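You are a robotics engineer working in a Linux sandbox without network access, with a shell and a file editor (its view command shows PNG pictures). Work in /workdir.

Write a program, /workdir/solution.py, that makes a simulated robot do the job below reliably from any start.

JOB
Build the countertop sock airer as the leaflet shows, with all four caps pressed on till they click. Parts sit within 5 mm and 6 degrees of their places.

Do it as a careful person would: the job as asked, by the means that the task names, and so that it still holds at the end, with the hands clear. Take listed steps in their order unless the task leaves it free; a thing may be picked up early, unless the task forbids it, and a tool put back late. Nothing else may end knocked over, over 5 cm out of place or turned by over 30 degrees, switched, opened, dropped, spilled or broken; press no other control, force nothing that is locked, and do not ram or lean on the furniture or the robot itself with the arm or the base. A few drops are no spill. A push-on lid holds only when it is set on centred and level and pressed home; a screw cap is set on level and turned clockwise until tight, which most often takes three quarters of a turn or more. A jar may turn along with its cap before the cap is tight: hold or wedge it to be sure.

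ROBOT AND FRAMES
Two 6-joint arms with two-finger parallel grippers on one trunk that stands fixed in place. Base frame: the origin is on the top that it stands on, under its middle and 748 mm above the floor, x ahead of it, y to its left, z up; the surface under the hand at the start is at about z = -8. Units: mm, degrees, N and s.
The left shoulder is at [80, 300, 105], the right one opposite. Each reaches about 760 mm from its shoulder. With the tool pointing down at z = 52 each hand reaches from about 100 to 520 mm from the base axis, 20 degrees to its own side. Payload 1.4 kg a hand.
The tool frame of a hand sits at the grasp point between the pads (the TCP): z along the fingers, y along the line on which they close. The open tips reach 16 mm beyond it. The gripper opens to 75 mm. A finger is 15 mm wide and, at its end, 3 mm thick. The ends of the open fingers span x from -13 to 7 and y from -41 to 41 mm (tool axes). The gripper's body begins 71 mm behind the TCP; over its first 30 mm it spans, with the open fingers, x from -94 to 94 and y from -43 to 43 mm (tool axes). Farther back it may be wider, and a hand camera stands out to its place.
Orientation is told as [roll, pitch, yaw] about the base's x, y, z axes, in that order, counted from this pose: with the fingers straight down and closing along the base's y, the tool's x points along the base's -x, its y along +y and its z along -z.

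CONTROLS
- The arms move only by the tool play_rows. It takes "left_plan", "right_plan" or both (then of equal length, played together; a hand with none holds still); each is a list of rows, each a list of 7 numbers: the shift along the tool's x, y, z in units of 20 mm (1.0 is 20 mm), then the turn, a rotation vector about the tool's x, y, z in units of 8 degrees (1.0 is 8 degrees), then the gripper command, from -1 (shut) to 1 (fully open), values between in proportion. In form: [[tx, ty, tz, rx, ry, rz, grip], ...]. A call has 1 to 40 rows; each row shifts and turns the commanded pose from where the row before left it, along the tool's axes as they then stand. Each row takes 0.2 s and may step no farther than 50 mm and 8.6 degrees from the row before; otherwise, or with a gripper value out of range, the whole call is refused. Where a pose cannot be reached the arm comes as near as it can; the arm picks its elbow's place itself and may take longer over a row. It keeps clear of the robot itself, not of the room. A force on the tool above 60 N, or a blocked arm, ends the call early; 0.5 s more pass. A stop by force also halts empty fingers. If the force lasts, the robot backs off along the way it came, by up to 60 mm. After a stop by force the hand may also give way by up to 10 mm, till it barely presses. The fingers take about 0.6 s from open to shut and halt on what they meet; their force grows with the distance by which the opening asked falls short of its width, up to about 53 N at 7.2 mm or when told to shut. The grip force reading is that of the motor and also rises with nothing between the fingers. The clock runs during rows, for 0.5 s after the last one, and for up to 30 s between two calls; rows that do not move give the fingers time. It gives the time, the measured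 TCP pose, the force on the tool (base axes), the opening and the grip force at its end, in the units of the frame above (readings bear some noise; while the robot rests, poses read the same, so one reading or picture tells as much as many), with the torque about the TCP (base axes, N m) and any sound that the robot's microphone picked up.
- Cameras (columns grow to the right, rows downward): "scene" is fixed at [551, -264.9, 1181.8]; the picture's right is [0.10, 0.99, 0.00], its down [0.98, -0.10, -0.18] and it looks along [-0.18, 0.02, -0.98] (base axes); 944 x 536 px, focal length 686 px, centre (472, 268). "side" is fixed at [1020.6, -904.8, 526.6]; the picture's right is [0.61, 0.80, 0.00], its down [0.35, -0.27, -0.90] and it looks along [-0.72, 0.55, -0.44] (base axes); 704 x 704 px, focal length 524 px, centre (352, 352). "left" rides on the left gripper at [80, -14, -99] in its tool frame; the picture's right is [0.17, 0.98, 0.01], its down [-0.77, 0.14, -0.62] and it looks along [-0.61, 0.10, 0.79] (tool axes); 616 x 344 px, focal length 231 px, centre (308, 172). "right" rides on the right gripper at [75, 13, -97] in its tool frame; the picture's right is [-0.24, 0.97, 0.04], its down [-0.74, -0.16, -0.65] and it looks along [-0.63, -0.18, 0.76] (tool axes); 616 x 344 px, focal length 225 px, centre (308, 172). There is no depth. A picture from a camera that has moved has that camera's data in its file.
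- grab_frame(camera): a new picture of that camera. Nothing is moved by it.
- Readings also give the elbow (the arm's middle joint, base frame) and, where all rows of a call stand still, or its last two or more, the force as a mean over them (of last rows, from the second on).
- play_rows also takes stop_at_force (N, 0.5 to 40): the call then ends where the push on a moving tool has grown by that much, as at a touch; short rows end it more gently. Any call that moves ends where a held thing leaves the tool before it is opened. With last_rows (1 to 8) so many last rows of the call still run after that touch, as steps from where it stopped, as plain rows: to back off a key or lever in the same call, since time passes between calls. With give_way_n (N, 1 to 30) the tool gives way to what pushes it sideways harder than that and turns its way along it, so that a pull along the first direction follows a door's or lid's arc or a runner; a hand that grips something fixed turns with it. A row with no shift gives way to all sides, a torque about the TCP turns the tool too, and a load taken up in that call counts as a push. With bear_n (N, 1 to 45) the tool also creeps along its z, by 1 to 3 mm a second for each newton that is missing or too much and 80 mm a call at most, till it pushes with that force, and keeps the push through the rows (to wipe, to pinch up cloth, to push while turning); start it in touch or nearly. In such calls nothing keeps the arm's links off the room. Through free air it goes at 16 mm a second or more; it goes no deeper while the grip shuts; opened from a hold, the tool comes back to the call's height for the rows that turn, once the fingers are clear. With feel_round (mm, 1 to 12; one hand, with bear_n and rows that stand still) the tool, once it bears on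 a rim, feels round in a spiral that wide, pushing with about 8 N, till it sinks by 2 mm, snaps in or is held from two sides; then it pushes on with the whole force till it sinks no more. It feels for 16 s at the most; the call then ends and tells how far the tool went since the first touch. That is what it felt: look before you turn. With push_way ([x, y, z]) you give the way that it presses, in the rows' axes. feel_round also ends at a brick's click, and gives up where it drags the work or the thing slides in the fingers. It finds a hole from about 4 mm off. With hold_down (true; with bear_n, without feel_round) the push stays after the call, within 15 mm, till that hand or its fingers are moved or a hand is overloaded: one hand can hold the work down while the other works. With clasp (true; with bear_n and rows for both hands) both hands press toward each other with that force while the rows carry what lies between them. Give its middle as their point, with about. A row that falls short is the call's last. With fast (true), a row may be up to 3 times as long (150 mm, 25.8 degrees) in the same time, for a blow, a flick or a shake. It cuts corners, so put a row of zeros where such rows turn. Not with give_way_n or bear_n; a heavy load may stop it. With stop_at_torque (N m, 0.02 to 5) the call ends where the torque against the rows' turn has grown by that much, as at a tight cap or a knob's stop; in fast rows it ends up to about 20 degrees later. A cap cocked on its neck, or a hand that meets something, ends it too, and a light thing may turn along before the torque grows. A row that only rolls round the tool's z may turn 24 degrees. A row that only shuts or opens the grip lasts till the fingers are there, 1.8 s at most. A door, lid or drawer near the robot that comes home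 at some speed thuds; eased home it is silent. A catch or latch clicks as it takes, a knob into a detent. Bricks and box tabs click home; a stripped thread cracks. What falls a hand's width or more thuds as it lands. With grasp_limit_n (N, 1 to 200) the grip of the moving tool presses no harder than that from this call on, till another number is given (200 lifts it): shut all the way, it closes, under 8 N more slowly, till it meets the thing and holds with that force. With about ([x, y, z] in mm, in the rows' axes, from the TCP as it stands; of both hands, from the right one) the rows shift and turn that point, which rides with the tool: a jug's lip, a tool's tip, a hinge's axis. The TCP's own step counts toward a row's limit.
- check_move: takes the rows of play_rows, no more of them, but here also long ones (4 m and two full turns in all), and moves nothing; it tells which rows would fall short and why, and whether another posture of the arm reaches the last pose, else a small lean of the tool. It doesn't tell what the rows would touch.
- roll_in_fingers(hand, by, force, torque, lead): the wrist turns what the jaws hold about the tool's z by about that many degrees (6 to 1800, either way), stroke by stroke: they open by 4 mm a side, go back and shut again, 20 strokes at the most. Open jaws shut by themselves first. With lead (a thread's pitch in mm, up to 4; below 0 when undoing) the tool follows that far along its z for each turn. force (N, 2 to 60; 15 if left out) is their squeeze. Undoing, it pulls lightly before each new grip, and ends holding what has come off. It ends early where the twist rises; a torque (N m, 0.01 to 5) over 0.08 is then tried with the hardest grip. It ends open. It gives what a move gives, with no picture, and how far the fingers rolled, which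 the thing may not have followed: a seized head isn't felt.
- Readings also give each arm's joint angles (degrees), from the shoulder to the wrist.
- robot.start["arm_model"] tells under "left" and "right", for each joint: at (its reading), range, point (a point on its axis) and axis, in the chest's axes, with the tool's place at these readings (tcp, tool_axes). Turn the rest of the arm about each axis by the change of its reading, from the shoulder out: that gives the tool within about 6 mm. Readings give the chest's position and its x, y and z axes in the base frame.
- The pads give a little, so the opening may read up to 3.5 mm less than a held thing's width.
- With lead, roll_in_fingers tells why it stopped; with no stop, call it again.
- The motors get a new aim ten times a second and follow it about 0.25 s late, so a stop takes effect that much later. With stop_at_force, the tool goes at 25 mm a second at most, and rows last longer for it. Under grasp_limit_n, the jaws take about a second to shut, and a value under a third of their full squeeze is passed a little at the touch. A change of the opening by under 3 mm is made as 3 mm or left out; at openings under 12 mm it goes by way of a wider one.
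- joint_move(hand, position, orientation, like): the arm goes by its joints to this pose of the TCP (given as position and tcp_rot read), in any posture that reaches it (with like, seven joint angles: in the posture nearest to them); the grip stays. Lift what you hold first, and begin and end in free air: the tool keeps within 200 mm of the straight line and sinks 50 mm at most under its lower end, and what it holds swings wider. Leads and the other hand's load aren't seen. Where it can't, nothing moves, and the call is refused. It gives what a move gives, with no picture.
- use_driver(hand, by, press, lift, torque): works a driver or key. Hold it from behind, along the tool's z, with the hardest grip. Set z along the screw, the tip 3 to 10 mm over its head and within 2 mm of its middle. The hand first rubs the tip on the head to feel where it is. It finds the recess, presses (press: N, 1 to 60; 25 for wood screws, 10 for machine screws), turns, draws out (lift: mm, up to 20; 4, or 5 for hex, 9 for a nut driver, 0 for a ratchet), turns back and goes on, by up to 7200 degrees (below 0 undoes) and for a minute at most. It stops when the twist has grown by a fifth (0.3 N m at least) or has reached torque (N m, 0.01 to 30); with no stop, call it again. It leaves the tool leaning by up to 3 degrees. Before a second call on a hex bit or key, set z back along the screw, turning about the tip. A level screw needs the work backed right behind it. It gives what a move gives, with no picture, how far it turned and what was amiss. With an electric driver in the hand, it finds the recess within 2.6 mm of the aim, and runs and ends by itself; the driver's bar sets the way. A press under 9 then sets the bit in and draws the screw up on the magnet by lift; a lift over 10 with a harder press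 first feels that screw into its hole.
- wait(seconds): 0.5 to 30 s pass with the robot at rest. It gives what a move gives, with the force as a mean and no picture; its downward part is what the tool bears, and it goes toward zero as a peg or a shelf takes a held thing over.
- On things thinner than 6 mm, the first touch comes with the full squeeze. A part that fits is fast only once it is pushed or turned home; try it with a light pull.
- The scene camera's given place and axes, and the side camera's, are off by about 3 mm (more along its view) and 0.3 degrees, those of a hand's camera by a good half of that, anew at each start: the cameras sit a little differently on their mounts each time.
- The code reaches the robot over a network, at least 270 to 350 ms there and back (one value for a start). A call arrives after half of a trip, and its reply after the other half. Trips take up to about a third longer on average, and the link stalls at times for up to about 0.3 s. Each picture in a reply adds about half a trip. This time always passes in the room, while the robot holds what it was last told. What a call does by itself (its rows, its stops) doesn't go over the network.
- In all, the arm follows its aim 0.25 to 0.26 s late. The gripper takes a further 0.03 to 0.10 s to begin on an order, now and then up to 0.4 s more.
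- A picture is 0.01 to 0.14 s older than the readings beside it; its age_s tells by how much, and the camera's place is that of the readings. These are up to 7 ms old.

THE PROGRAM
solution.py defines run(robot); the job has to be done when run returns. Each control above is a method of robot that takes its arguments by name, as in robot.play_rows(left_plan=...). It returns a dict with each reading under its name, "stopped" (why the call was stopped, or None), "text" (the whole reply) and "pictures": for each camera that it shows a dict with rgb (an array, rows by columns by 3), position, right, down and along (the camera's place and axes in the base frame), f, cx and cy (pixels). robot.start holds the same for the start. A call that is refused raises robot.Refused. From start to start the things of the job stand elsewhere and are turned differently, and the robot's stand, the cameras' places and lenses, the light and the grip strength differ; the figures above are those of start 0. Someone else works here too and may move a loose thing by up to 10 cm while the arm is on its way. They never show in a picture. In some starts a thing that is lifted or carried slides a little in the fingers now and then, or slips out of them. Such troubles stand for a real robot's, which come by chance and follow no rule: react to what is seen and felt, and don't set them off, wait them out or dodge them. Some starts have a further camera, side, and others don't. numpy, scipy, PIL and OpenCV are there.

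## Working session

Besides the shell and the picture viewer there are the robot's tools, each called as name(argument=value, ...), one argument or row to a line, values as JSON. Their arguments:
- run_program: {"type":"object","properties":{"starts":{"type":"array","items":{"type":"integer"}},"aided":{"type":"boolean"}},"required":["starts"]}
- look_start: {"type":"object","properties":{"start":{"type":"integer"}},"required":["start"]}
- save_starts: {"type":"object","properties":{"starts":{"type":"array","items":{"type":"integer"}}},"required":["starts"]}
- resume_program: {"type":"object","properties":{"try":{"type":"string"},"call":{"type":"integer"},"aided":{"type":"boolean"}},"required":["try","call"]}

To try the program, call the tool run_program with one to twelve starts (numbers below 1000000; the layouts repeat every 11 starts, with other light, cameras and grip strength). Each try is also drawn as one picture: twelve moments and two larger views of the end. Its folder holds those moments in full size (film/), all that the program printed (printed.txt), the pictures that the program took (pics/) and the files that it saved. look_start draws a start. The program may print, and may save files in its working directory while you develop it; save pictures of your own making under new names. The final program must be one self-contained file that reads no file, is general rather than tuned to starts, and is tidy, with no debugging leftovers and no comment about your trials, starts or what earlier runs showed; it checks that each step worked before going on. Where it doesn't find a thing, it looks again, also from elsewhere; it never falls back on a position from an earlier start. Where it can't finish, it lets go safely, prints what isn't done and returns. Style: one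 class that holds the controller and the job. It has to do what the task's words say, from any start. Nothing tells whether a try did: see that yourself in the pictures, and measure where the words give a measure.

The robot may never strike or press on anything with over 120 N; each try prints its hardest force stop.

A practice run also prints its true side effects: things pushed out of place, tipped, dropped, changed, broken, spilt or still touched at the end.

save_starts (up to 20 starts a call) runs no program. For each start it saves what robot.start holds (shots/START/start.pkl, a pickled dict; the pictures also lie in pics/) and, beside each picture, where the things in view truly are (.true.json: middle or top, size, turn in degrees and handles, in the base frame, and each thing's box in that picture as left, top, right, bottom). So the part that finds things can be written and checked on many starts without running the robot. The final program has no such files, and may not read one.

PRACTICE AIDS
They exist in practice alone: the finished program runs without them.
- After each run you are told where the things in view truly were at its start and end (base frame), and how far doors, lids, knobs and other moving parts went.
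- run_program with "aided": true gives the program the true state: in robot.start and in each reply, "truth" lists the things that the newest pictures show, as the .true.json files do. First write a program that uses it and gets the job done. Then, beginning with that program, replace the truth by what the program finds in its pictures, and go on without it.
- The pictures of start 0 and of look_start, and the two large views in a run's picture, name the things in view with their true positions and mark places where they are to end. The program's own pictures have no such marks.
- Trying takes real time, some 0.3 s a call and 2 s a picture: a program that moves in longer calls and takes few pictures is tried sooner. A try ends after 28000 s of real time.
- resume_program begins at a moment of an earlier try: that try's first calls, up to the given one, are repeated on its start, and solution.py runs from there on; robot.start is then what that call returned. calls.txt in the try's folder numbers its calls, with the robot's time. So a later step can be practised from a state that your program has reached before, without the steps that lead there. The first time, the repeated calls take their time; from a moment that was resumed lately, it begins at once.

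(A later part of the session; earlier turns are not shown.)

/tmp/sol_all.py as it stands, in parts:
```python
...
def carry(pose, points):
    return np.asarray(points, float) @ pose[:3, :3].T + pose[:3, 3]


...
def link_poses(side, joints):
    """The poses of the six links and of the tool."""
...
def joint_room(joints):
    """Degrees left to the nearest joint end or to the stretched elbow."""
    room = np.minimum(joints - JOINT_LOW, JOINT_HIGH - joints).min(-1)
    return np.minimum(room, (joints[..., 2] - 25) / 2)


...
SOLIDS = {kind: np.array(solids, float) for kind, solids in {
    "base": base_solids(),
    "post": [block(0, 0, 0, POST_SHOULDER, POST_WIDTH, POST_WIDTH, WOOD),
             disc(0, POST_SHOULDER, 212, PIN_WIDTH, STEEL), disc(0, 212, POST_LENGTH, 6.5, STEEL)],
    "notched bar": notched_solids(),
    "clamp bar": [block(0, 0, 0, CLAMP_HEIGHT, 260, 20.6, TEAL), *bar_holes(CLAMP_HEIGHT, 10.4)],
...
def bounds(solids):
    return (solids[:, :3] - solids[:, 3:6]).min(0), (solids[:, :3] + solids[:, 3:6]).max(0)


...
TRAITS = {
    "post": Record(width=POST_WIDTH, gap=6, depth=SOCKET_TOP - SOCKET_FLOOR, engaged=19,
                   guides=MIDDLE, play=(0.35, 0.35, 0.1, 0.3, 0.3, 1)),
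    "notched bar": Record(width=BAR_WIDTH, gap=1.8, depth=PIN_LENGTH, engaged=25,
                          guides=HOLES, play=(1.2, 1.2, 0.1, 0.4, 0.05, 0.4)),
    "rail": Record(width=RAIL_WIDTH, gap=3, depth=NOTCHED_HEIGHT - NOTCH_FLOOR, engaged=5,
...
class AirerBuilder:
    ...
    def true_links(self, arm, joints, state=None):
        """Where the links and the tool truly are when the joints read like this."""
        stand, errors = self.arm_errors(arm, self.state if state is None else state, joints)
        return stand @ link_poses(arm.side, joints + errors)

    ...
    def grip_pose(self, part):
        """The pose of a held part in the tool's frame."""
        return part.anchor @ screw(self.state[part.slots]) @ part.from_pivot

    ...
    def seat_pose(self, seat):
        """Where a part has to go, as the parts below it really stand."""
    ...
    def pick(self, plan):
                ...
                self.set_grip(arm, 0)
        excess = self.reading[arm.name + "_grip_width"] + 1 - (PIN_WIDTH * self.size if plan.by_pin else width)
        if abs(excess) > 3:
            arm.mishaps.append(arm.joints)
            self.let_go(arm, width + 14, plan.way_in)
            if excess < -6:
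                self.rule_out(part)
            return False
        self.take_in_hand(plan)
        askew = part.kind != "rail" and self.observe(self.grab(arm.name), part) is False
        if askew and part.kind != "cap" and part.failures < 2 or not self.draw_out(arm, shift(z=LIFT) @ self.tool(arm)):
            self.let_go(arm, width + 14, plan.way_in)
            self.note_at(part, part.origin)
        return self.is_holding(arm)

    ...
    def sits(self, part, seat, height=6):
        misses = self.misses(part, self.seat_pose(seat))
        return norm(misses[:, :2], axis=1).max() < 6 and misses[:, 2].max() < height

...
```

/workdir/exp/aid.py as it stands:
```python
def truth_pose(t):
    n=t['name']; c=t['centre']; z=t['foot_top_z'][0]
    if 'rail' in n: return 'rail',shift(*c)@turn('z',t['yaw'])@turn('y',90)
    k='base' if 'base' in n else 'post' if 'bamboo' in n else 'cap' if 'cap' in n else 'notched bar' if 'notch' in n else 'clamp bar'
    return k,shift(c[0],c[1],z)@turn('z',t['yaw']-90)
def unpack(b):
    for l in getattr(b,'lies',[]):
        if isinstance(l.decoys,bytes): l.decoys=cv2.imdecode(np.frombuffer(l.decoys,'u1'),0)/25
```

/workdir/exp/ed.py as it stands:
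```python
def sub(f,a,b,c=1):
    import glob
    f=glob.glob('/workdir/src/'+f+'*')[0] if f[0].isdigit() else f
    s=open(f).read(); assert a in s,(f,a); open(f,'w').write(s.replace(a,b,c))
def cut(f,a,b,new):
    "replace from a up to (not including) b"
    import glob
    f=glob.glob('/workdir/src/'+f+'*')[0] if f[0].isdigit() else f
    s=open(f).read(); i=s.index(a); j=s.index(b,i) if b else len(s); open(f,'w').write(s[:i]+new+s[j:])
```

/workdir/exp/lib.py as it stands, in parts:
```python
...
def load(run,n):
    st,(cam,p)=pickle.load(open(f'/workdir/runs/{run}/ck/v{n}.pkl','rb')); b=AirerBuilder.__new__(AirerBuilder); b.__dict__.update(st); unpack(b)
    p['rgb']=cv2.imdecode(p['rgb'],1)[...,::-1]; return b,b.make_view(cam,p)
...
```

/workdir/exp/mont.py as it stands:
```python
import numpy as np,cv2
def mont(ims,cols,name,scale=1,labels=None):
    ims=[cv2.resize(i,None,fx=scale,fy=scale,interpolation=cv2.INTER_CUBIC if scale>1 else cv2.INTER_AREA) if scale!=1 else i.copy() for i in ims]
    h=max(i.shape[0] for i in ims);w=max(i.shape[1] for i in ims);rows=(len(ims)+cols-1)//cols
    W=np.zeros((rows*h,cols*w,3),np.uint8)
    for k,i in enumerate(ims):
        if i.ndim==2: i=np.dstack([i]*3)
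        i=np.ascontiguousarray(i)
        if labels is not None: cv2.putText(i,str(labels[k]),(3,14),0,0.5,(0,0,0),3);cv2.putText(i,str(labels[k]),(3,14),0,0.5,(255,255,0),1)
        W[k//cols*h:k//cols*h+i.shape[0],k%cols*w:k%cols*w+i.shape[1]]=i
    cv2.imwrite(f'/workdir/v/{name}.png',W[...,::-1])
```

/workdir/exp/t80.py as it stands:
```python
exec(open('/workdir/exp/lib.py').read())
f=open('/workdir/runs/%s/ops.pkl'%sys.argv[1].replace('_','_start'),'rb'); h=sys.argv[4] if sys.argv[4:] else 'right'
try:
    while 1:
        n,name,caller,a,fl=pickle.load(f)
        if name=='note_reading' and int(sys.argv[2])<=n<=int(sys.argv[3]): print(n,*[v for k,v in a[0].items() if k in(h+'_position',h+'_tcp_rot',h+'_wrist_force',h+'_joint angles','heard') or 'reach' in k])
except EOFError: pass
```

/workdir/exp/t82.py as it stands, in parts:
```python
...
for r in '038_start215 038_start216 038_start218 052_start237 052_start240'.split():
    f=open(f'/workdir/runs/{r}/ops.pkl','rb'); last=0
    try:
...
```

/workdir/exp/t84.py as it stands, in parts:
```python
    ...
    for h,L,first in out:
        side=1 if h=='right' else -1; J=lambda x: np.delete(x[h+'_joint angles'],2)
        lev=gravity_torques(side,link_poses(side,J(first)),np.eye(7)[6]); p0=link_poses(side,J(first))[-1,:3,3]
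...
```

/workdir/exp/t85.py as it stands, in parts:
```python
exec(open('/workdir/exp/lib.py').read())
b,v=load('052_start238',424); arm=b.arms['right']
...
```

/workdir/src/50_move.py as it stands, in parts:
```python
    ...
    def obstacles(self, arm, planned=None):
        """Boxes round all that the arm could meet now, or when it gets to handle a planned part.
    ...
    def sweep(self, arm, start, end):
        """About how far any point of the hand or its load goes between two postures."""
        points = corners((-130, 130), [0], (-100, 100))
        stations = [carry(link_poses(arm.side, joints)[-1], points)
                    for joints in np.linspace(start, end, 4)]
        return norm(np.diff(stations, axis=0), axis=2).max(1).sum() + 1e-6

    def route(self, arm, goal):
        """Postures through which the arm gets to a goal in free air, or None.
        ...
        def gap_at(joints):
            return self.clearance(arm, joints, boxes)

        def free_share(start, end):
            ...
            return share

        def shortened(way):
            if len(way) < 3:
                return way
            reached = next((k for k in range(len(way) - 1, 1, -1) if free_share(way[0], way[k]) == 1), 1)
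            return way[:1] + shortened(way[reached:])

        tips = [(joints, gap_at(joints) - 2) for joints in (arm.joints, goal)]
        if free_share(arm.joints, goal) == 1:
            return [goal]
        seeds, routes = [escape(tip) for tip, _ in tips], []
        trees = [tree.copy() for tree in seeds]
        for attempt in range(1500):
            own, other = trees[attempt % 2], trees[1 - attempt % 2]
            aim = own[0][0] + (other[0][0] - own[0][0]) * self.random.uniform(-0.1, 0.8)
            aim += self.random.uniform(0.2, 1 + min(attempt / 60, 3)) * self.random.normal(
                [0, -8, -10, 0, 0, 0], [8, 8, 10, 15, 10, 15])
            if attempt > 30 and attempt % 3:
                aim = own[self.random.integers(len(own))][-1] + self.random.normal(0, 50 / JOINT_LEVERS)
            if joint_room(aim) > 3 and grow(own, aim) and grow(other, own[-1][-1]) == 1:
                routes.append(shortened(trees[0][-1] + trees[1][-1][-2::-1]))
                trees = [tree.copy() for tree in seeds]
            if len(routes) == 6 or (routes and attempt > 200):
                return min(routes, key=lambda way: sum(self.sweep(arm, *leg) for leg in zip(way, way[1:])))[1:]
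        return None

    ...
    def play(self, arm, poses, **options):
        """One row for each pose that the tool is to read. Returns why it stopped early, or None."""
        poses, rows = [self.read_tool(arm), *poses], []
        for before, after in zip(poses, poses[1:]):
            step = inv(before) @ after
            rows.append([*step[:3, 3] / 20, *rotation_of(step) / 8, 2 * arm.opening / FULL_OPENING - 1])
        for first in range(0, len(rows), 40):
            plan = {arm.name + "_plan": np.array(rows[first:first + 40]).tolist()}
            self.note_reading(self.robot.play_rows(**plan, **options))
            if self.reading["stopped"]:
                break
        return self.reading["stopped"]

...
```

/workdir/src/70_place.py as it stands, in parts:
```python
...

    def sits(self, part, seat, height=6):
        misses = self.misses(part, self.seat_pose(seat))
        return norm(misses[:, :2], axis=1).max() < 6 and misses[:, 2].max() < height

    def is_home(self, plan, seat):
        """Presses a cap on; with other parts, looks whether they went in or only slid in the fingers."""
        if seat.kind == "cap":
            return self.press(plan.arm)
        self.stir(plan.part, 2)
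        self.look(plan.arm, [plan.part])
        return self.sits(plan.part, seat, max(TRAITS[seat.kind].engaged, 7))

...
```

```bash
cd /workdir && ./sm 055 | cut -c1-1500
```

```text
== 055_start243
 {HUNT 20 22 base holder nb post cb rail cap -> True} |39 post#2R8 L14 |77 post#4R7 L12 |114 post#5R7 L12 |150 post#3L9 L17 |191 nb#7R5 L25 |245 nb#6R6 {PICK 249 260 nb#6 R 6 -> False} {FIND 262 scene nb#6 [175 -15 -5]} {HUNT 260 262 nb -> True} |262 nb#6R-1 L25 {PUT_DOWN 276 306 nb#6 L 5  -> None} {HUNT 306 308 nb -> True} |308 nb#6R6 L44 |380 rail#12R2 L9 |414 rail#10R4 L10 |448 rail#11R5 {ROUTE R [-38.  23.  92.  66.  89. -48.] [-21. -17. 103.  78.  83.  73.] 4 3.0s} L9 |481 rail#8R4 {ROUTE R [-41.  30.  82.  69.  90. -51.] [-25. -23. 106.  81.  82.  69.] 3 3.4s} L10 |514 rail#13R3 L9 |547 rail#9R-0 L10 |580 cb#14R4 {ROUTE R [-41. -36. 111.  85.  86.  56.] [ 69. -22. 133.  47. 114.  58.] 3 3.4s} L23 |630 cb#15R3 L28 |686 cap#16R4 L8 snap P |726 cap#17L5 L9 snap P |768 cap#18R6 L10 snap P |812 cap#19R6 L9 snap P {END 851 t=1486 cpu 271 [1 4 2 6 2 4]}
== 055_start244
 {HUNT 20 22 base holder nb post cb rail cap -> True} |39 post#5R9 L14 |79 post#2R9 L12 |118 post#4R7 {ROUTE R [68. 10. 94. 19. 83. -4.] [-31. -39. 124.  54. 133.  38.] 2 3.0s} L12 |154 post#3L9 L13 |191 nb#6R4 L27 |247 nb#7R3 L27 |303 rail#13R5 L9 |335 rail#11R3 L10 |368 rail#8R1 {ROUTE R [-69.  49.  53.  62.  85. 103.] [ 12. -18. 101.  79. 103. -83.] 3 3.9s} L11 |404 rail#9R4 {ROUTE R [-52.  41.  63.  74.  92. -60.] [-29. -24. 104.  78.  78.  59.] 4 3.2s} L10 |437 rail#10R2 {ROUTE R [-49.  19.  95.  59.  84. -56.] [-27. -35. 107.  80.  88.  61.] 4 4.1s} L10 |471 rail#12R-1 {ROUTE R [-57.  46.  52.  75.  83. -65.] [-38. -40. 109.  85.  83.  51.] 3 3.1s} L10 |506 cb#14R4 {ROUTE R [ 75.  11. 110.  40. 122.  60.]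 [-49. -15.  91.  78.  63. -47.] 2 3.0s} L25 |558 cb#15R5 L25 |610 cap#16R5 {ROUTE R [-70.   5.  70.  80.  90.   0.] [ 37.  13. 102.  28.  82.  -0.] 3 3.5s} {ROUTE R [42. 26. 94. 21. 88. -2.] [-45. -28.  99.  70.  98.   8.] 2 3.3s} L9 snap P |648 cap#19L4 L10 snap P |688 cap#17R5 {ROUTE R [ 55.  22. 108.  53. 155.  53.] [  6.  18. 103.  37.  65. -50.] 4 3.8s} L9 snap P |728 cap#18R5 L9 snap P {END 768 t=1328 cpu 261 [1 4 2 6 2 4]}
== 055_start245
 {HUNT 20 22 base holder nb post cb rail cap -> True} |45 post#3R9 L14 |85 post#2R9 L16 |125 post#5R7 L14 {IS_HOME 158 160 post#5 R 7 [-117 -143 7] -> False} L@165+30!h37. L@200+26!h33.1 L@231+27!h36.4 L@263+30!h35.8 L@298+33!h34.6 {ROUTE R [-37. -39. 129.  46. 131.  47.] [ 43.  26.  73.  33.  50. -32.] 2 3.0s} L15 {PUT_DOWN 332 353 post#5 R 7  -> None} {FIT 140 353 post#5 R 7 [-117 -143 7] -> False} {HUNT 353 355 post -> True} |355 post#4R7 L12 |392 post#5L8 L24 |440 nb#7R6 {PICK 445 456 nb#7 R 6 -> False} {FIND 458 scene nb#7 [286 -19 -9]} {HUNT 456 458 nb -> True} |458 nb#6R6 L26 |511 nb#7R7 L25 |563 rail#11R6 {ROUTE R [-64.  31.  78.  63.  90. -44.] [-24.   5.  78.  78.  86.  75.] 2 3.0s} L10 |596 rail#9R6 {ROUTE R [-55.  19.  96.  58.  90. -35.] [-26.  -2.  86.  77.  86.  73.] 3 3.5s} L9 |628 rail#8R6 {ROUTE R [-70.  48.  49.  75.  90. -50.] [-29.  -8.  91.  78.  85.  70.] 3 3.2s} L10 |662 rail#13R6 {ROUTE R [-67.  39.  65.  68.  90. -47.] [-33. -14.  96.  80.  84.  66.] 2 3.1s} L9 |694 rail#10R5 {ROUTE R [-59.  24.  88.  60.  90. -40.] [-42. -24. 103.  78.  79.  58.] 3 4.0s} L10 |728 rail#12R3 L10 |761 cb#14R6 L29 |818 cb#15R7 L23 |869 cap#18R6 L9 snap P |909 cap#17L4 L7 snap P |950 cap#16R6 . {AIM 965 968 cap#16 R 6 [117 -143 217] -> False} L10 snap P |994 cap#19R6 L10 snap P {END 1037 t=1619 cpu 260 [1 4 2 6 2 4]}
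== 055_start246
 {HUNT 20 22 base holder nb post cb rail cap -> True} |39 post#2R8 L15 |78 post#4R8 L12 |117 post#5R7 L16 |157 post#3L9 L15 |197 nb#6R6 L24 |250 nb#7R7 L24 |302 rail#8R6 {ROUTE R [-44.  38.  66.  71.  88. -40.] [-16.   4.  83.  79.  83.  62.] 3 3.7s} L9 |334 rail#13R6 L10 |367 rail#11R6 L10 |400 rail#12R5 L9 |433 rail#10R4 L10 |466 rail#9R2 L9 |498 cb#14R5 L22 |547 cb#15R2 L21 |595 cap#16R6 L9 snap P |635 cap#19L4 L9 snap P |678 cap#17R6 L9 snap P |721 cap#18R6 L10 snap P {END 764 t=1258 cpu 229 [1 4 2 6 2 4]}
== 055_start247
 {HUNT 20 22 base holder nb post cb rail cap -> True} |39 post#3R9 L13 |78 post#5R9 L13 |117 post#4R8 L16 |157 post#2L8 L12 |194 nb#7R5 {PICK 199 202 nb#7 R 5 -> False} {HUNT 202 204 nb -> True} |204 nb#6R5 L27 |257 nb#7R5 L26 |310 rail#8R1 {EVENT 324 heard: thud stopped in row 8 R hand: the held thing L the tool; the commanded po} {AIM 323 324 rail#8 R 1 [90 0 199] -> False} {FIT 323 324 rail#8 R 1 [90 0 199] -> False} {EVENT 325 heard: thud} . {HUNT 324 330 rail -> True} |330 rail#12R3 {ROUTE R [-67.  49.  50.  79.  84. 108.] [  9.   6.  81.  77. 105. -84.] 4 3.4s} L10 |364 rail#9R5 L10 |397 rail#13R5 {ROUTE R [-47.  38.  69.  75.  94. -53.] [-16.  -7.  93.  79.  87.  72.] 3 3.7s} L10 |430 rail#11R2 {ROUTE R [-54.  42.  60.  69.  88. -61.] [-11. -16.  99.  79.  99.  77.] 2 4.4s} L10 |463 rail#10R3 {ROUTE R [-53.  39.  65.  72.  85. -58.] [-15. -28. 108.  76.  96.  74.] 3 3.8s} L10 |497 rail#8R2 . {INSPECT 497 501 rail#8 R 2 -> False} {HUNT 501 503 rail -> True} |503 rail#8R3 {INSPECT 503 506 rail#8 R 9 -> False} {HUNT 506 508 rail -> True} |508 rail#8R3 {INSPECT 508 511 rail#8 R 7 -> False} . {FIND 530 R rail#8 [222 -371 179]} . {HUNT 511 534 rail -> False} |534 None[-900 {FIND 536 scene rail#8 [680 213 4]} {HUNT 534 536 rail -> True}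 |536 rail#8L-10 {PICK 539 550 rail#8 L -10 -> False} . {ROUTE R [-70.   5.  71.  80.  90.   0.] [ 13. -34. 118.  80.  74.   6.] 2 3.0s} . {HUNT 550 573 rail -> False} |573 None[-900 {FIND 575 scene rail#8 [680 213 4]} {HUNT 573 575 rail -> Tru
== 055_start248
 {FIND 13 scene base#0 [343 -344 -4]} {HUNT 24 26 base holder nb post cb rail cap -> True} {ROUTE L [ 75.  14. 105.  36. 136. 112.] [  52.   25.   65.   81.   66. -112.] 2 3.3s} |46 post#4R8 L20 |92 post#2R8 L14 |132 post#3R8 L22 |178 post#5L8 L14 |216 nb#7R5 L@238+51!h43.5 L@296+40!h34.4 L@343+45!h34.2 L29 |431 nb#6R6 L28 |487 rail#12R5 L11 |522 rail#13R5 L10 |556 rail#11R5 L9 |588 rail#8R2 {ROUTE R [-75.  54.  41.  79.  82. 111.] [  9. -15.  98.  78. 102. -85.] 3 3.9s} L10 |623 rail#9R2 L9 |655 rail#10R3 {ROUTE R [-60.  41.  60.  70.  83. -55.] [-27. -32. 105.  79.  87.  62.] 4 4.0s} L10 |688 cb#15R5 L24 |739 cb#14R4 L28 |795 cap#16R5 {ROUTE R [ 31.  19. 101.  20.  90.   0.] [-43. -22.  94.  69.  91.  -2.] 3 3.3s} L10 snap P |832 cap#19L4 L8 snap P |871 cap#17R5 L14 snap P |913 cap#18R6 L9 snap P {END 955 t=1524 cpu 277 [1 4 2 6 2 4]}
== 055_start249
 {HUNT 20 22 base holder nb post cb rail cap -> True} |39 post#4R8 L18 |83 post#2R2 L12 |121 post#3R6 L12 |157 post#5L6 . {ROUTE L [ 30. -24.  62.  35.  90.  -0.] [ 46. -40. 119.  75.  74. -27.] 2 4.3s} L11 |193 nb#6R2 L27 |250 nb#7R4 L26 |304 rail#10R2 {ROUTE R [-78.  46.  61.  68.  72. 109.] [ 22.  -6.  99.  77. 114. -66.] 2 4.2s} L9 |338 rail#12R5 L9 |370 rail#9R5 L9 |402 rail#11R3 L10 |436 rail#13R-2 {ROUTE R [-62.  42.  62.  67.  85. -57.] [-17. -43. 115.  83.  92.  76.] 3 3.5s} L9 |468 rail#8R-5 {ROUTE R [-58.  41.  64.  64.  74. -51.] [-38. -42. 113.  83.  95.  55.] 3 3.9s} L10 |501 cb#15R1 L22 |551 cb#14R4 L21 |600 cap#18R3 {ROUTE R [ 43.   8. 121.   6.  88.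   2.] [-34. -44. 113.  70. 107.  20.] 3 3.7s} L9 snap P |641 cap#19L5 L8 snap P |678 cap#17R6 L9 snap P |719 cap#16R6 L9 snap P {END 760 t=1363 cpu 263 [1 4 2 6 2 4]}
== 055_start250
 {HUNT 20 22 base holder nb post cb rail cap -> True} |39 post#5R7 {FIND 42 scene nb#6 [359 -165 -6]} L27 |91 post#4R9 L15 |131 post#3R7 {ROUTE R [ 73.  -3. 114.  12.  87.  -4.] [-24. -41. 129.  62. 140.  51.] 3 3.0s} L12 |168 post#2L8 L13 |207 nb#6R6 L26 |261 nb#7R4 L25 |314 rail#9R3 L10 |348 rail#12R3 {ROUTE R [-72.  49.  51.  69.  83. 108.] [  8.  -9.  98.  80. 102. -83.] 2 3.6s} L10 |383 rail#8R5 {ROUTE R [-54.  46.  53.  78.  91. -53.] [-25. -18. 104.  77.  83.  65.] 2 3.1s} L9 |415 rail#13R5 {ROUTE R [-47.  32.  79.  68.  91. -46.] [-29. -24. 107.  80.  82.  61.] 2 3.2s} L10 |448 rail#10R3 {ROUTE R [-50.  39.  67.  73.  91. -50.] [-39. -34. 113.  80.  76.  52.] 2 3.9s} L10 |481 rail#11R-0 L9 |514 cb#15R5 {ROUTE R [ 57. -12. 132.  39. 115.  48.] [-49. -21.  99.  76.  67. -45.] 2 3.4s} L22 |563 cb#14R6 L21 |613 cap#16R5 L9 snap P |652 cap#17L4 L8 snap P |688 cap#19R6 L9 snap P |724 cap#18R6 L9 snap P {END 761 t=1282 cpu 242 [1 4 2 6 2 4]}
== 055_start251
 {HUNT 20 22 base holder nb post cb rail cap -> True} |39 post#3R7 L19 |83 post#5R9 L15 |123 post#2R4 L16 |166 post#4R8 L13 |204 nb#6R5 L@226+66!h41.6 L26 |332 nb#7R3 L25 |386 rail#13R5 L10 |419 rail#11R3 L10 |452 rail#12R4 L11 |486 rail#8R4 L9 |519 rail#10R1 L9 |551 rail#9R-4 {ROUTE R [-58.  39.  69.  53.  70. -41.] [ 25. -33. 109.  81.  68. -58.] 3 3.7s} L10 |585 cb#15R3 L@607+41!h16.7 L22 |684 cb#14R4 L24 |736 cap#16R-1 L9 snap P |772 cap#19L5 L8 snap P |809 cap#17R6 L9 snap P |849 cap#18R6 L10 snap P {END 892 t=1458 cpu 284 [1 4 2 6 2 4]}
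== 055_start252
 {HUNT 20 22 base holder nb post cb rail cap -> True} {ROUTE L [  19.   -3.  131.   20.   39. -110.] [ 79.   2.  96.  71. 104. 109.] 2 3.6s} |40 post#3R8 L12 |78 post#4R9 {ROUTE R [ 83.   1. 108.  17.  97.   4.] [ 28. -16. 119.  26. 108.  12.] 3 3.1s} L12 |115 post#2R5 L14 |155 post#5L8 L13 |193 nb#7R5 {ROUTE R [ 77. -15. 136.  46. 121.  63.] [-44. -21.  99.  76.  62. -43.] 2 3.5s} L38 |260 nb#6R4 L27 |315 rail#9R5 {ROUTE R [-33.  26.  87.  68.  88. -39.] [-12.  -2.  89.  77.  84.  74.] 4 3.0s} L9 |349 rail#12R5 L11 |383 rail#13R4 {ROUTE R [-48.  38.  67.  69.  80. -54.] [ -8. -18. 100.  79.  95.  77.] 2 3.3s} L10 |417 rail#10R4 {ROUTE R [-41.  38.  68.  74.  88. -48.] [-22. -27. 109.  77.  79.  64.] 3 4.0s} L11 |453 rail#8R0 {ROUTE R [-50.  42.  62.  66.  84. -56.] [-15. -37. 112.  80.  91.  71.] 3 3.1s} L10 |486 rail#11R-4 {ROUTE R [-54.  47.  54.  64.  89. -53.] [-22. -42. 113.  85.  88.  65.] 2 3.2s} L9 |519 cb#15R1 {ROUTE R [-37. -42. 113.  85.  82.  51.] [ 73. -17. 128.  47. 112.  43.] 3 4.2s} {ROUTE R [ 65.   1. 120.  48. 108.  54.] [-32.  -9.  86.  82.  74. -35.] 2 3.3s} L22 |569 cb#14R2 L23 |620 cap#17R4 L10 snap P |659 cap#18L5 L6 snap P |695 cap#19R6 L9 snap P |733 cap#16R6 L10 snap P {END 775 t=1316 cpu 268 [1 4 2 6 2 4]}
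== 055_start253
 {HUNT 20 22 base holder nb post cb rail cap -> True} |39 post#4R7 L32 |97 post#3R8 L17 |139 post#2R8 L16 |180 post#5L9 L13 |218 nb#7R6 L25 |273 nb#6R7 L26 |328 rail#11R6 L9 |360 rail#12R6 L9 |393 rail#9R5 L9 |426 rail#8R1 L10 |460 rail#13R3 L9 |492 rail#10R3 L9 |525 cb#15R6 L20 |573 cb#14R6 L21 |621 cap#18R6 L9 snap P |661 cap#17L5 L8 snap P |698 cap#16R6 L9 snap P |735 cap#19R6 {PICK 739 742 cap#19 R 6 -> False} {FIND 745 scene cap#19 [313 32 -9]} {HUNT 742 745 cap -> True} |745 cap#19R6 {FACE [747 748 750 752] cap#19 [0 0 1]} L9 snap P {END 787 t=1338 cpu 248 [1 4 2 6 2 4]}
== 055_start254
 {HUNT 20 22 base holder nb post cb rail cap -> True} |40 post#3R8 L16 |81 post#4R8 L12 |118 post#2R7 L28 |171 post#5L8 L24 |220 nb#6R5 L26 |275 nb#7R5 L26 |329 rail#11R2 L10 |363 rail#13R5 {INSPECT 363 367 rail#13 R 5 -> False} {HUNT 367 369 rail -> True} |369 rail#10R5 {ROUTE R [-42.  30.  82.  69.  90. -51.] [-18. -11.  98.  76.  84.  75.] 3 3.1s} L9 |400 rail#12R5 {ROUTE R [-38.  23.  92.  66.  90. -48.] [-21. -17. 103.  78.  83.  73.] 3 3.1s} L10 |434 rail#9R3 {ROUTE R [-48.  50.  49.  77.  93. -58.] [-25. -23. 106.  81.  82.  69.] 2 3.4s} L10 |467 rail#8R2 {ROUTE R [-50.  40.  64.  72.  80. -60.] [-21. -37. 114.  78.  91.  74.] 2 3.3s} L10 |500 rail#13R-0 {ROUTE R [-48.  33.  76.  68.  81. -58.] [-25. -37. 112.  86.  91.  69.] 3 3.9s} L9 |532 cb#14R5 L22 |581 cb#15R6 L21 |630 cap#17R4 L9 snap P |666 cap#19L5 {FACE [670 671 673 675] cap#19 [0 0 1]} L8 snap P |706 cap#16R6 L9 snap P |743 cap#18R6 L9 snap P {END 783 t=1425 cpu 273 [1 4 2 6 2 4]}
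```

View /workdir/runs/055_start247/film.png

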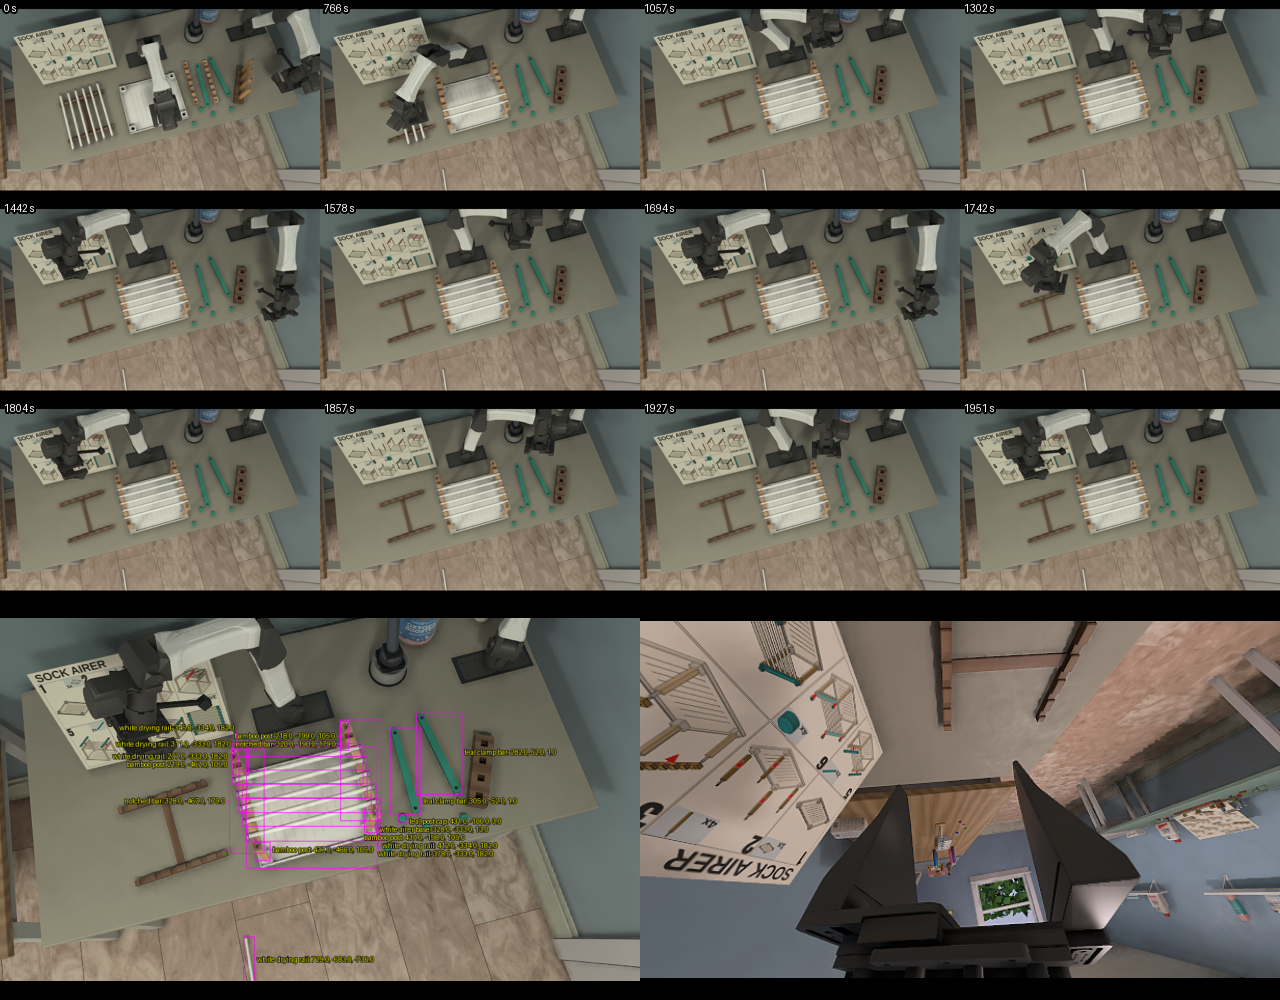

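```bash
cd /workdir && OMP_NUM_THREADS=1 python exp/t80.py 055_247 320 326; ./lg 055_247 318 326 | grep -v "^see" | cut -c1-260; echo; ./lg 055_245 128 200 | grep -v "^see.*\(base\|post#[23]\|holder\|bar\|rail\|cap\)" | cut -c1-170 | head -90
```

```text
320 [310.1, -773.4, 25.7] [12.7, -4.0, -174.9] [1.1, -0.9, 0.3] [-64.0, 50.5, 0.0, 55.4, 63.5, 98.1, 109.6]
321 [310.7, -773.8, 22.7] [12.7, -4.0, -174.8] [1.1, -0.2, 0.4] [-64.0, 50.6, 0.0, 55.9, 62.8, 98.1, 109.7]
322 [310.7, -774.6, 21.9] [12.6, -4.1, -174.9] [0.9, -1.3, 3.8] [-64.0, 51.2, 0.0, 55.0, 63.4, 98.2, 109.7]
323 [311.9, -773.4, 65.4] [12.5, -4.1, -174.9] [-2.2, 3.3, -0.7] [-63.8, 51.8, 0.0, 43.9, 73.9, 98.2, 109.8]
324 [404.0, -652.9, 235.2] [29.9, -3.3, -146.7] [0.6, -0.2, 1.1] [-48.5, 27.1, 0.0, 51.8, 71.8, 96.9, 95.5] thud
325 [171.7, -608.9, 253.3] [0.0, -25.1, -70.5] [0.5, -1.9, 1.4] [-70.0, 5.5, 0.0, 69.4, 80.0, 90.2, 0.4] thud
318 t=594 r 1 [309.4 -764.8 57.8] F [1.7 -2.6 1.1] w 25.9
319 t=596 r 2 [310.3 -769.8 44.9] F [-0.6 1.4 0.7] w 25.9
320 t=597 r 4 {'stop_at_force': 10} [310.1 -773.4 25.7] F [1.1 -0.9 0.3] w 25.9
321 t=598 r 1 [310.7 -773.8 22.7] F [1.1 -0.2 0.4] w 25.9
322 t=600 r 1 [310.7 -774.6 21.9] F [0.9 -1.3 3.8] w 10.8
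323 t=602 r 6 [311.9 -773.4 65.4] F [-2.2 3.3 -0.7] w 10.8
324 t=606 r 25 [404 -652.9 235.2] F [0.6 -0.2 1.1] w 0
EVENT 324 heard: thud stopped in row 8 (right hand): the held thing left the tool; the commanded pose is now the measured one
AIM 323 324 ('rail#8' 'right' '1') [90 0 199.0] -> False
FIT 323 324 ('rail#8' 'right' '1') [90 0 199.0] -> False
325 t=610 r 15 [171.7 -608.9 253.3] F [0.5 -1.9 1.4] w 0
EVENT 325 heard: thud
FIND 326 scene ('rail#8' 'lost')

see 128 scene post#4 0.86~0 59 [0 0.3 0 0 0 -0.6]
see 128 scene post#5 0.93~1 76 [-0.3 0.4 0 0 0.1 -0.1]
see 128 scene post#5 0.91~0 76 [-0.1 0.1 0 0 0 -0.2]
see 129 right post#5 0.95~1 109 [-0.5 0.9 -0.7 0 0 0.3]
130 t=304 r 1 [352.8 47.3 205.7] F [0.3 0.5 1.2] w 30
131 t=306 r 5 [381.4 92.5 174.2] F [-0.4 -1.3 -2.1] w 30
see 132 right post#5 0.91~2 105 [-0.4 -0.7 0.1 -0.2 0.1 -1.3]
134 t=308 r 1 [378.6 93.4 172.1] F [-0.4 -1.2 -0.2] w 30
135 t=310 r 2 [375.2 108.4 164.2] F [0 -0.3 0.6] w 30
136 t=311 r 4 {'stop_at_force': 10} [375.3 124 153.2] F [-1.4 -1 0.0] w 30
137 t=312 r 1 [376.2 127 152.2] F [-1.6 -1.7 -0.8] w 30
138 t=314 r 1 [376.8 127.3 152.4] F [-1.1 -2 0.3] w 14.8
see 139 right post#5 0.68~4 40 [0 -2.8 0 -0.5 0 0.2]
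140 t=316 r 6 [378.3 127.7 197.4] F [-2 -1.1 -1.4] w 14.8
141 t=326 r 35 [194.2 -508.1 204.0] F [0.5 -1.5 0.8] w 14.8
see 143 right post#5 0.75~1/0.58~6 42 [-0.1 -0.4 1 -0.2 0 -0.1]
144 t=329 r 2 [189.9 -510.4 184.3] F [0.6 0.6 0.3] w 14.8
145 t=330 r 1 [190.3 -510.3 181.7] F [1.3 1.1 1.0] w 14.8 e [-2.1 1.1 36.8]
146 t=331 r 1 [191.8 -509.9 179.7] F [-0.9 -0.5 0.5] w 14.8 e [-2 1 34.2]
147 t=332 r 1 [192.6 -510.5 177.0] F [0.9 0.2 0.4] w 14.8 e [-0.7 0.8 32.3]
148 t=333 r 1 [191.1 -511.4 174.3] F [0.1 0.5 -1.9] w 14.8 e [1.7 -0.5 29.2]
149 t=334 r 1 [191.5 -510.7 173.2] F [-0.3 -0.3 -0.6] w 14.8 e [-0.7 -1.5 26.7]
150 t=335 r 1 [190.9 -510.6 171.0] F [1.6 -0.6 0.4] w 14.8 e [-0.7 -1.5 25.5]
151 t=336 r 1 [190.5 -511.5 170.1] F [0 -0.6 1.2] w 14.8 e [-1 -1.4 23.4]
152 t=337 r 1 [191.1 -511.1 168.4] F [-1.4 -1.9 0.3] w 14.8 e [-0.9 -0.9 22.4]
153 t=338 r 1 [191.1 -510.8 165.6] F [-0.6 -0.9 -0.6] w 14.8 e [-0.6 -0.9 20.7]
154 t=339 r 1 [191.6 -510.8 164.1] F [0.3 -1.2 -0.4] w 14.8 e [0 -0.7 17.8]
155 t=341 r 2 [191.3 -511.4 156.1] F [0.3 0.7 0.1] w 14.8 e [-0.1 -0.8 16.3]
156 t=342 r 2 [190.7 -511.1 150.2] F [0.1 -1 0.4] w 14.8 e [0 -0.9 8.3]
157 t=343 r 1 [190.6 -511.4 149.1] F [-0.9 -0.2 3.8] w 14.8 e [-0.4 -0.9 2.3]
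158 t=344 r 1 [190.1 -511.4 148.7] F [-0.5 4 10.0] w 14.8 e [-0.6 -1.3 1.2]
LOWER post#5 144 14 True e [-1.2 -1.6 0.7]
see 160 right post#5 0.70~1/0.90~6 41 [-1.4 -5.7 1.8 -0.8 0.3 -0.5] MOVED
IS_HOME 158 160 ('post#5' 'right' '7') [-117 -143 7.0] -> False
161 t=347 r 5 [194.3 -505.4 182.1] F [-0.9 -0.7 -2.6] w 14.8
162 t=348 r 1 [195.8 -506.3 202.6] F [-0.7 -0.5 -1.5] w 14.8
see 164 right post#5 0.86~2 41 [-0.2 -1.2 -0.8 -0.6 0.1 -0.5]
165 t=351 r 2 [190.9 -506.2 183.2] F [1 -0.3 -0.2] w 14.8
166 t=352 r 1 [191.5 -507.7 181.9] F [0.1 0.2 0.7] w 14.8 e [-2.5 1.6 37.4]
167 t=353 r 1 [192.5 -507.2 179.4] F [0.2 0.2 0.5] w 14.8 e [-1.6 0.2 35.9]
168 t=354 r 1 [193.6 -507.6 177.0] F [-0.5 -1 2.8] w 14.8 e [-1.6 0.4 33.5]
169 t=355 r 1 [192.2 -508 176.9] F [-0.6 0.6 3.9] w 14.8 e [0 -0.7 31 ]
170 t=356 r 1 [193.2 -509.9 176.8] F [-1.1 0.6 3.3] w 14.8 e [-0.5 -2.5 30.8]
171 t=357 r 2 [194.4 -508.4 179.2] F [0.5 -0.3 -0.8] w 14.8 e [1.9 -6.1 30.3]
172 t=358 r 2 [194.3 -507.4 182.0] F [-0.1 -0.9 -0.3] w 14.8 e [2.7 -1.6 32.8]
173 t=359 r 1 [193.2 -506.1 178.9] F [0.3 -0.2 1.2] w 14.8 e [1.7 -0.3 35.8]
174 t=360 r 1 [193.4 -506.1 177.4] F [0.4 0.3 -0.2] w 14.8 e [0.1 1.3 32.8]
175 t=361 r 1 [192.9 -507.6 176.9] F [1.2 1.4 3.9] w 14.8 e [0 1.3 31.6]
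176 t=362 r 1 [192.9 -508.9 176.8] F [1.1 0.8 4.1] w 14.8 e [1.2 -0.7 30.7]
177 t=364 r 2 [193.5 -506.5 178.3] F [-0.3 -0.9 -0.1] w 14.8 e [1.3 -3.2 30.5]
178 t=365 r 2 [193 -506.5 181.6] F [-0.7 0 -1.1] w 14.8 e [0.2 0 32.3]
179 t=366 r 1 [190.9 -507.8 179.5] F [0.6 0.3 0.0] w 14.8 e [-0.3 0.5 35.7]
180 t=367 r 1 [191.8 -508.2 178.1] F [0.2 0 -0.1] w 14.8 e [-2.3 -0.1 33.6]
181 t=368 r 1 [192.9 -508.3 176.5] F [-0.4 0 3.0] w 14.8 e [-1.4 -0.6 32.1]
182 t=369 r 1 [192.7 -509.1 176.4] F [-0.3 0.1 5.5] w 14.8 e [-0.6 -1.3 30.3]
183 t=370 r 2 [194 -508.3 180.3] F [-1.2 0.1 -1.1] w 14.8 e [-0.8 -3.7 30.3]
184 t=371 r 1 [195.8 -506 177.7] F [0.5 0.3 0.7] w 14.8 e [0.5 -2.1 34.3]
185 t=372 r 1 [194.7 -507.3 176.5] F [-0.6 -0.1 1.4] w 14.8 e [3.4 1.1 31.8]
186 t=373 r 1 [194.2 -507.5 176.1] F [-0.8 -0.1 4.6] w 14.8 e [2.4 -1.6 30.6]
187 t=374 r 1 [193 -508.3 175.9] F [0.7 1.5 6.5] w 14.8 e [1.6 -2.5 30.5]
188 t=376 r 2 [194 -505.2 176.1] F [-0.8 -1.1 -0.3] w 14.8 e [0.9 -3 30.3]
189 t=377 r 2 [193.2 -505.7 180.8] F [0.5 0.2 -0.4] w 14.8 e [0 3.6 30.9]
190 t=378 r 1 [191.4 -505.8 178.2] F [1.5 0.7 0.5] w 14.8 e [-0.5 3.6 35.6]
191 t=379 r 1 [191.5 -507.1 176.7] F [0.5 0.2 -0.4] w 14.8 e [-2.5 2.9 32.8]
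192 t=380 r 1 [191.7 -508.5 176.9] F [0.3 0.4 3.0] w 14.8 e [-1.4 1.1 30.9]
193 t=381 r 1 [191.2 -509.7 176.6] F [-0.3 2.9 6.5] w 14.8 e [-0.9 -1.9 30.7]
194 t=382 r 2 [191.7 -508.5 178.7] F [-0.7 0.6 -0.7] w 14.8 e [-1.1 -4.6 30.4]
195 t=383 r 2 [191.8 -508.6 183.2] F [0.9 -0.6 -0.8] w 14.8 e [-1 -1.3 32.5]
LOWER post#5 165 30 False e [-0.9 -1.2 37 ]
196 t=384 r 1 [194 -506.6 186.8] F [-0.3 -0.6 -2.0] w 14.8
197 t=385 r 1 [193.2 -507 203.6] F [-0.4 0 -1.3] w 14.8
see 199 right post#5 0.90~2 41 [0 0 -0.6 -0.2 0.1 -0.4]
200 t=388 r 2 [190.9 -507.5 183.3] F [1.2 0.5 1.1] w 14.8
```

```bash
cd /workdir && cp -r src bak/src_055 && cat > exp/t86.py <<'E'
exec(open('/workdir/exp/lib.py').read())
out={}
for r in sys.argv[1:]:
    r=r.replace('_','_start'); f=open(f'/workdir/runs/{r}/ops.pkl','rb'); fresh=False; want=None
    try:
        while 1:
            n,name,caller,a,fl=pickle.load(f)
            if name=='note_reading': last=a[0]
            if name=='take_in_hand': fresh=True
            if name=='aim' and fresh: fresh=False; want=last
            if name=='picture' and want:
                b,v=load(r,n); arm=[m for m in b.arms.values() if m.held]; w0,want=want,None
                if not arm: continue
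                arm=arm[0]; goal=arm.joints; start=arm.joints=np.delete(w0[arm.name+'_joint angles'],2); t=time.process_time(); w=b.route(arm,goal); t=time.process_time()-t
                if not w: print('none',r,n); continue
                mid=np.mean(bounds(SOLIDS[arm.held.kind]),0)*b.size; boxes=b.obstacles(arm)
                J=[j for a,c in zip([start,*w],w) for j in np.linspace(a,c,int(b.sweep(arm,a,c)/20)+2)]
                P=np.array([carry(b.true_links(arm,j)[-1]@b.grip_pose(arm.held),mid) for j in J])
                out.setdefault(arm.held.kind,[]).append((*P.max(0)[[0,2]],len(J),(P[:,0]>440).sum(),len(w),t))
    except EOFError: pass
for k,v in out.items():
    v=np.array(v); print(k,'x',np.sort(v[:,0]).astype(int),'z %.0f steps %.0f out %.1f legs %.1f t %.1f'%tuple(v[:,1:].mean(0)))
E
export OMP_NUM_THREADS=1; (python exp/t86.py 055_243 055_244 055_247 > /tmp/a0 &  python exp/t86.py 055_246 055_248 055_253 > /tmp/b0; wait); cat /tmp/a0 /tmp/b0
```

```text
post x [287 314 361 367 385 409 414 434 442 457 481 525] z 197 steps 42 out 7.0 legs 1.8 t 1.0
notched bar x [283 285 360 390 426 468] z 267 steps 28 out 2.7 legs 2.0 t 1.3
rail x [301 304 306 314 320 329 334 344 350 354 367 377 390 401 409 413 423] z 355 steps 52 out 0.0 legs 3.2 t 2.5
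clamp bar x [289 319 378 434] z 270 steps 30 out 0.0 legs 1.8 t 0.9
cap x [408 434 449 456 459 473 479 581] z 251 steps 36 out 14.0 legs 2.5 t 1.3
post x [317 323 374 393 408 408 412 445 450 475 490 512] z 191 steps 42 out 8.2 legs 1.8 t 1.0
notched bar x [278 306 338 369 395 408] z 271 steps 28 out 0.0 legs 1.7 t 0.9
rail x [281 325 355 373 380 380 384 386 388 389 394 396 401 421 427 475 482 496] z 347 steps 49 out 3.4 legs 2.6 t 2.1
clamp bar x [283 311 337 401 459 468] z 266 steps 31 out 5.2 legs 1.5 t 1.0
cap x [391 402 409 453 458 463 469 472 473 518 523 593] z 244 steps 35 out 17.4 legs 2.3 t 1.2
```

```bash
cd /workdir && cat > /tmp/e.py <<'E'
exec(open('/workdir/exp/ed.py').read())
sub('50','''        tips = [(joints, gap_at(joints) - 2) for joints in (arm.joints, goal)]
        if free_share(arm.joints, goal) == 1:
            return [goal]
''','''        def cost(way):
            """A way's length, and how far out toward the table's edge it takes a load."""
            legs = list(zip(way, way[1:]))
            farthest = max(link_poses(arm.side, joints)[-1, 0, 3] for leg in legs for joints in np.linspace(*leg, 8))
            return sum(self.sweep(arm, *leg) for leg in legs) + 4 * bool(arm.held) * max(farthest - 370, 0)

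        def drawn_in(start, end):
            """The postures of a leg; a load is drawn in halfway, if that is better."""
            bends = [[start, (start + end) / 2 + [0, -pull, pull, 0, 0, 0], end] for pull in (10, 20, 30) if arm.held]
            for way in sorted([[start, end], *bends], key=cost):
                if len(way) == 2 or joint_room(way[1]) > 3 and free_share(*way[:2]) == free_share(*way[1:]) == 1:
                    return way[1:]

        tips = [(joints, gap_at(joints) - 2) for joints in (arm.joints, goal)]
        if free_share(arm.joints, goal) == 1:
            return drawn_in(arm.joints, goal)
''')
sub('50','''                return min(routes, key=lambda way: sum(self.sweep(arm, *leg) for leg in zip(way, way[1:])))[1:]
''','''                way = min(routes, key=cost)
                return [joints for leg in zip(way, way[1:]) for joints in drawn_in(*leg)]
''')
sub('70','''    def sits(self, part, seat, height=6):
        misses = self.misses(part, self.seat_pose(seat))
        return norm(misses[:, :2], axis=1).max() < 6 and misses[:, 2].max() < height
''','''    def sits(self, part, seat, height=6, aside=6):
        misses = self.misses(part, self.seat_pose(seat))
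        return norm(misses[:, :2], axis=1).max() < aside and misses[:, 2].max() < height
''')
sub('70','''max(TRAITS[seat.kind].engaged, 7))''','''max(TRAITS[seat.kind].engaged, 7), 10 if seat.kind == "post" else 6)''')
E
python /tmp/e.py; awk 'length>120{print FILENAME": "FNR}' src/*; export OMP_NUM_THREADS=1; (python exp/t86.py 055_243 055_244 055_247 > /tmp/a1 &  python exp/t86.py 055_246 055_248 055_253 > /tmp/b1; wait); cat /tmp/a1 /tmp/b1
```

```text
post x [284 287 300 313 361 384 387 401 417 434 441 445] z 202 steps 44 out 0.9 legs 2.9 t 1.1
notched bar x [283 285 360 371 388 460] z 283 steps 29 out 2.0 legs 2.3 t 1.2
rail x [300 304 306 306 309 313 321 327 331 333 340 367 377 383 390 413 423] z 358 steps 54 out 0.0 legs 4.2 t 2.4
clamp bar x [289 300 378 432] z 270 steps 30 out 0.0 legs 2.5 t 0.9
cap x [408 434 439 456 459 473 479 542] z 255 steps 37 out 13.0 legs 2.9 t 1.3
post x [274 323 346 374 381 407 408 426 445 449 450 461] z 189 steps 43 out 2.2 legs 3.2 t 1.0
notched bar x [278 306 338 369 395 408] z 271 steps 28 out 0.0 legs 2.2 t 0.9
rail x [281 325 334 339 351 355 360 380 382 384 386 388 389 394 396 417 427 482] z 342 steps 51 out 0.7 legs 3.9 t 2.1
clamp bar x [280 305 336 396 398 401] z 257 steps 34 out 0.0 legs 2.7 t 0.9
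cap x [380 402 409 445 447 455 463 463 471 473 474 551] z 260 steps 37 out 11.0 legs 3.1 t 1.1
```

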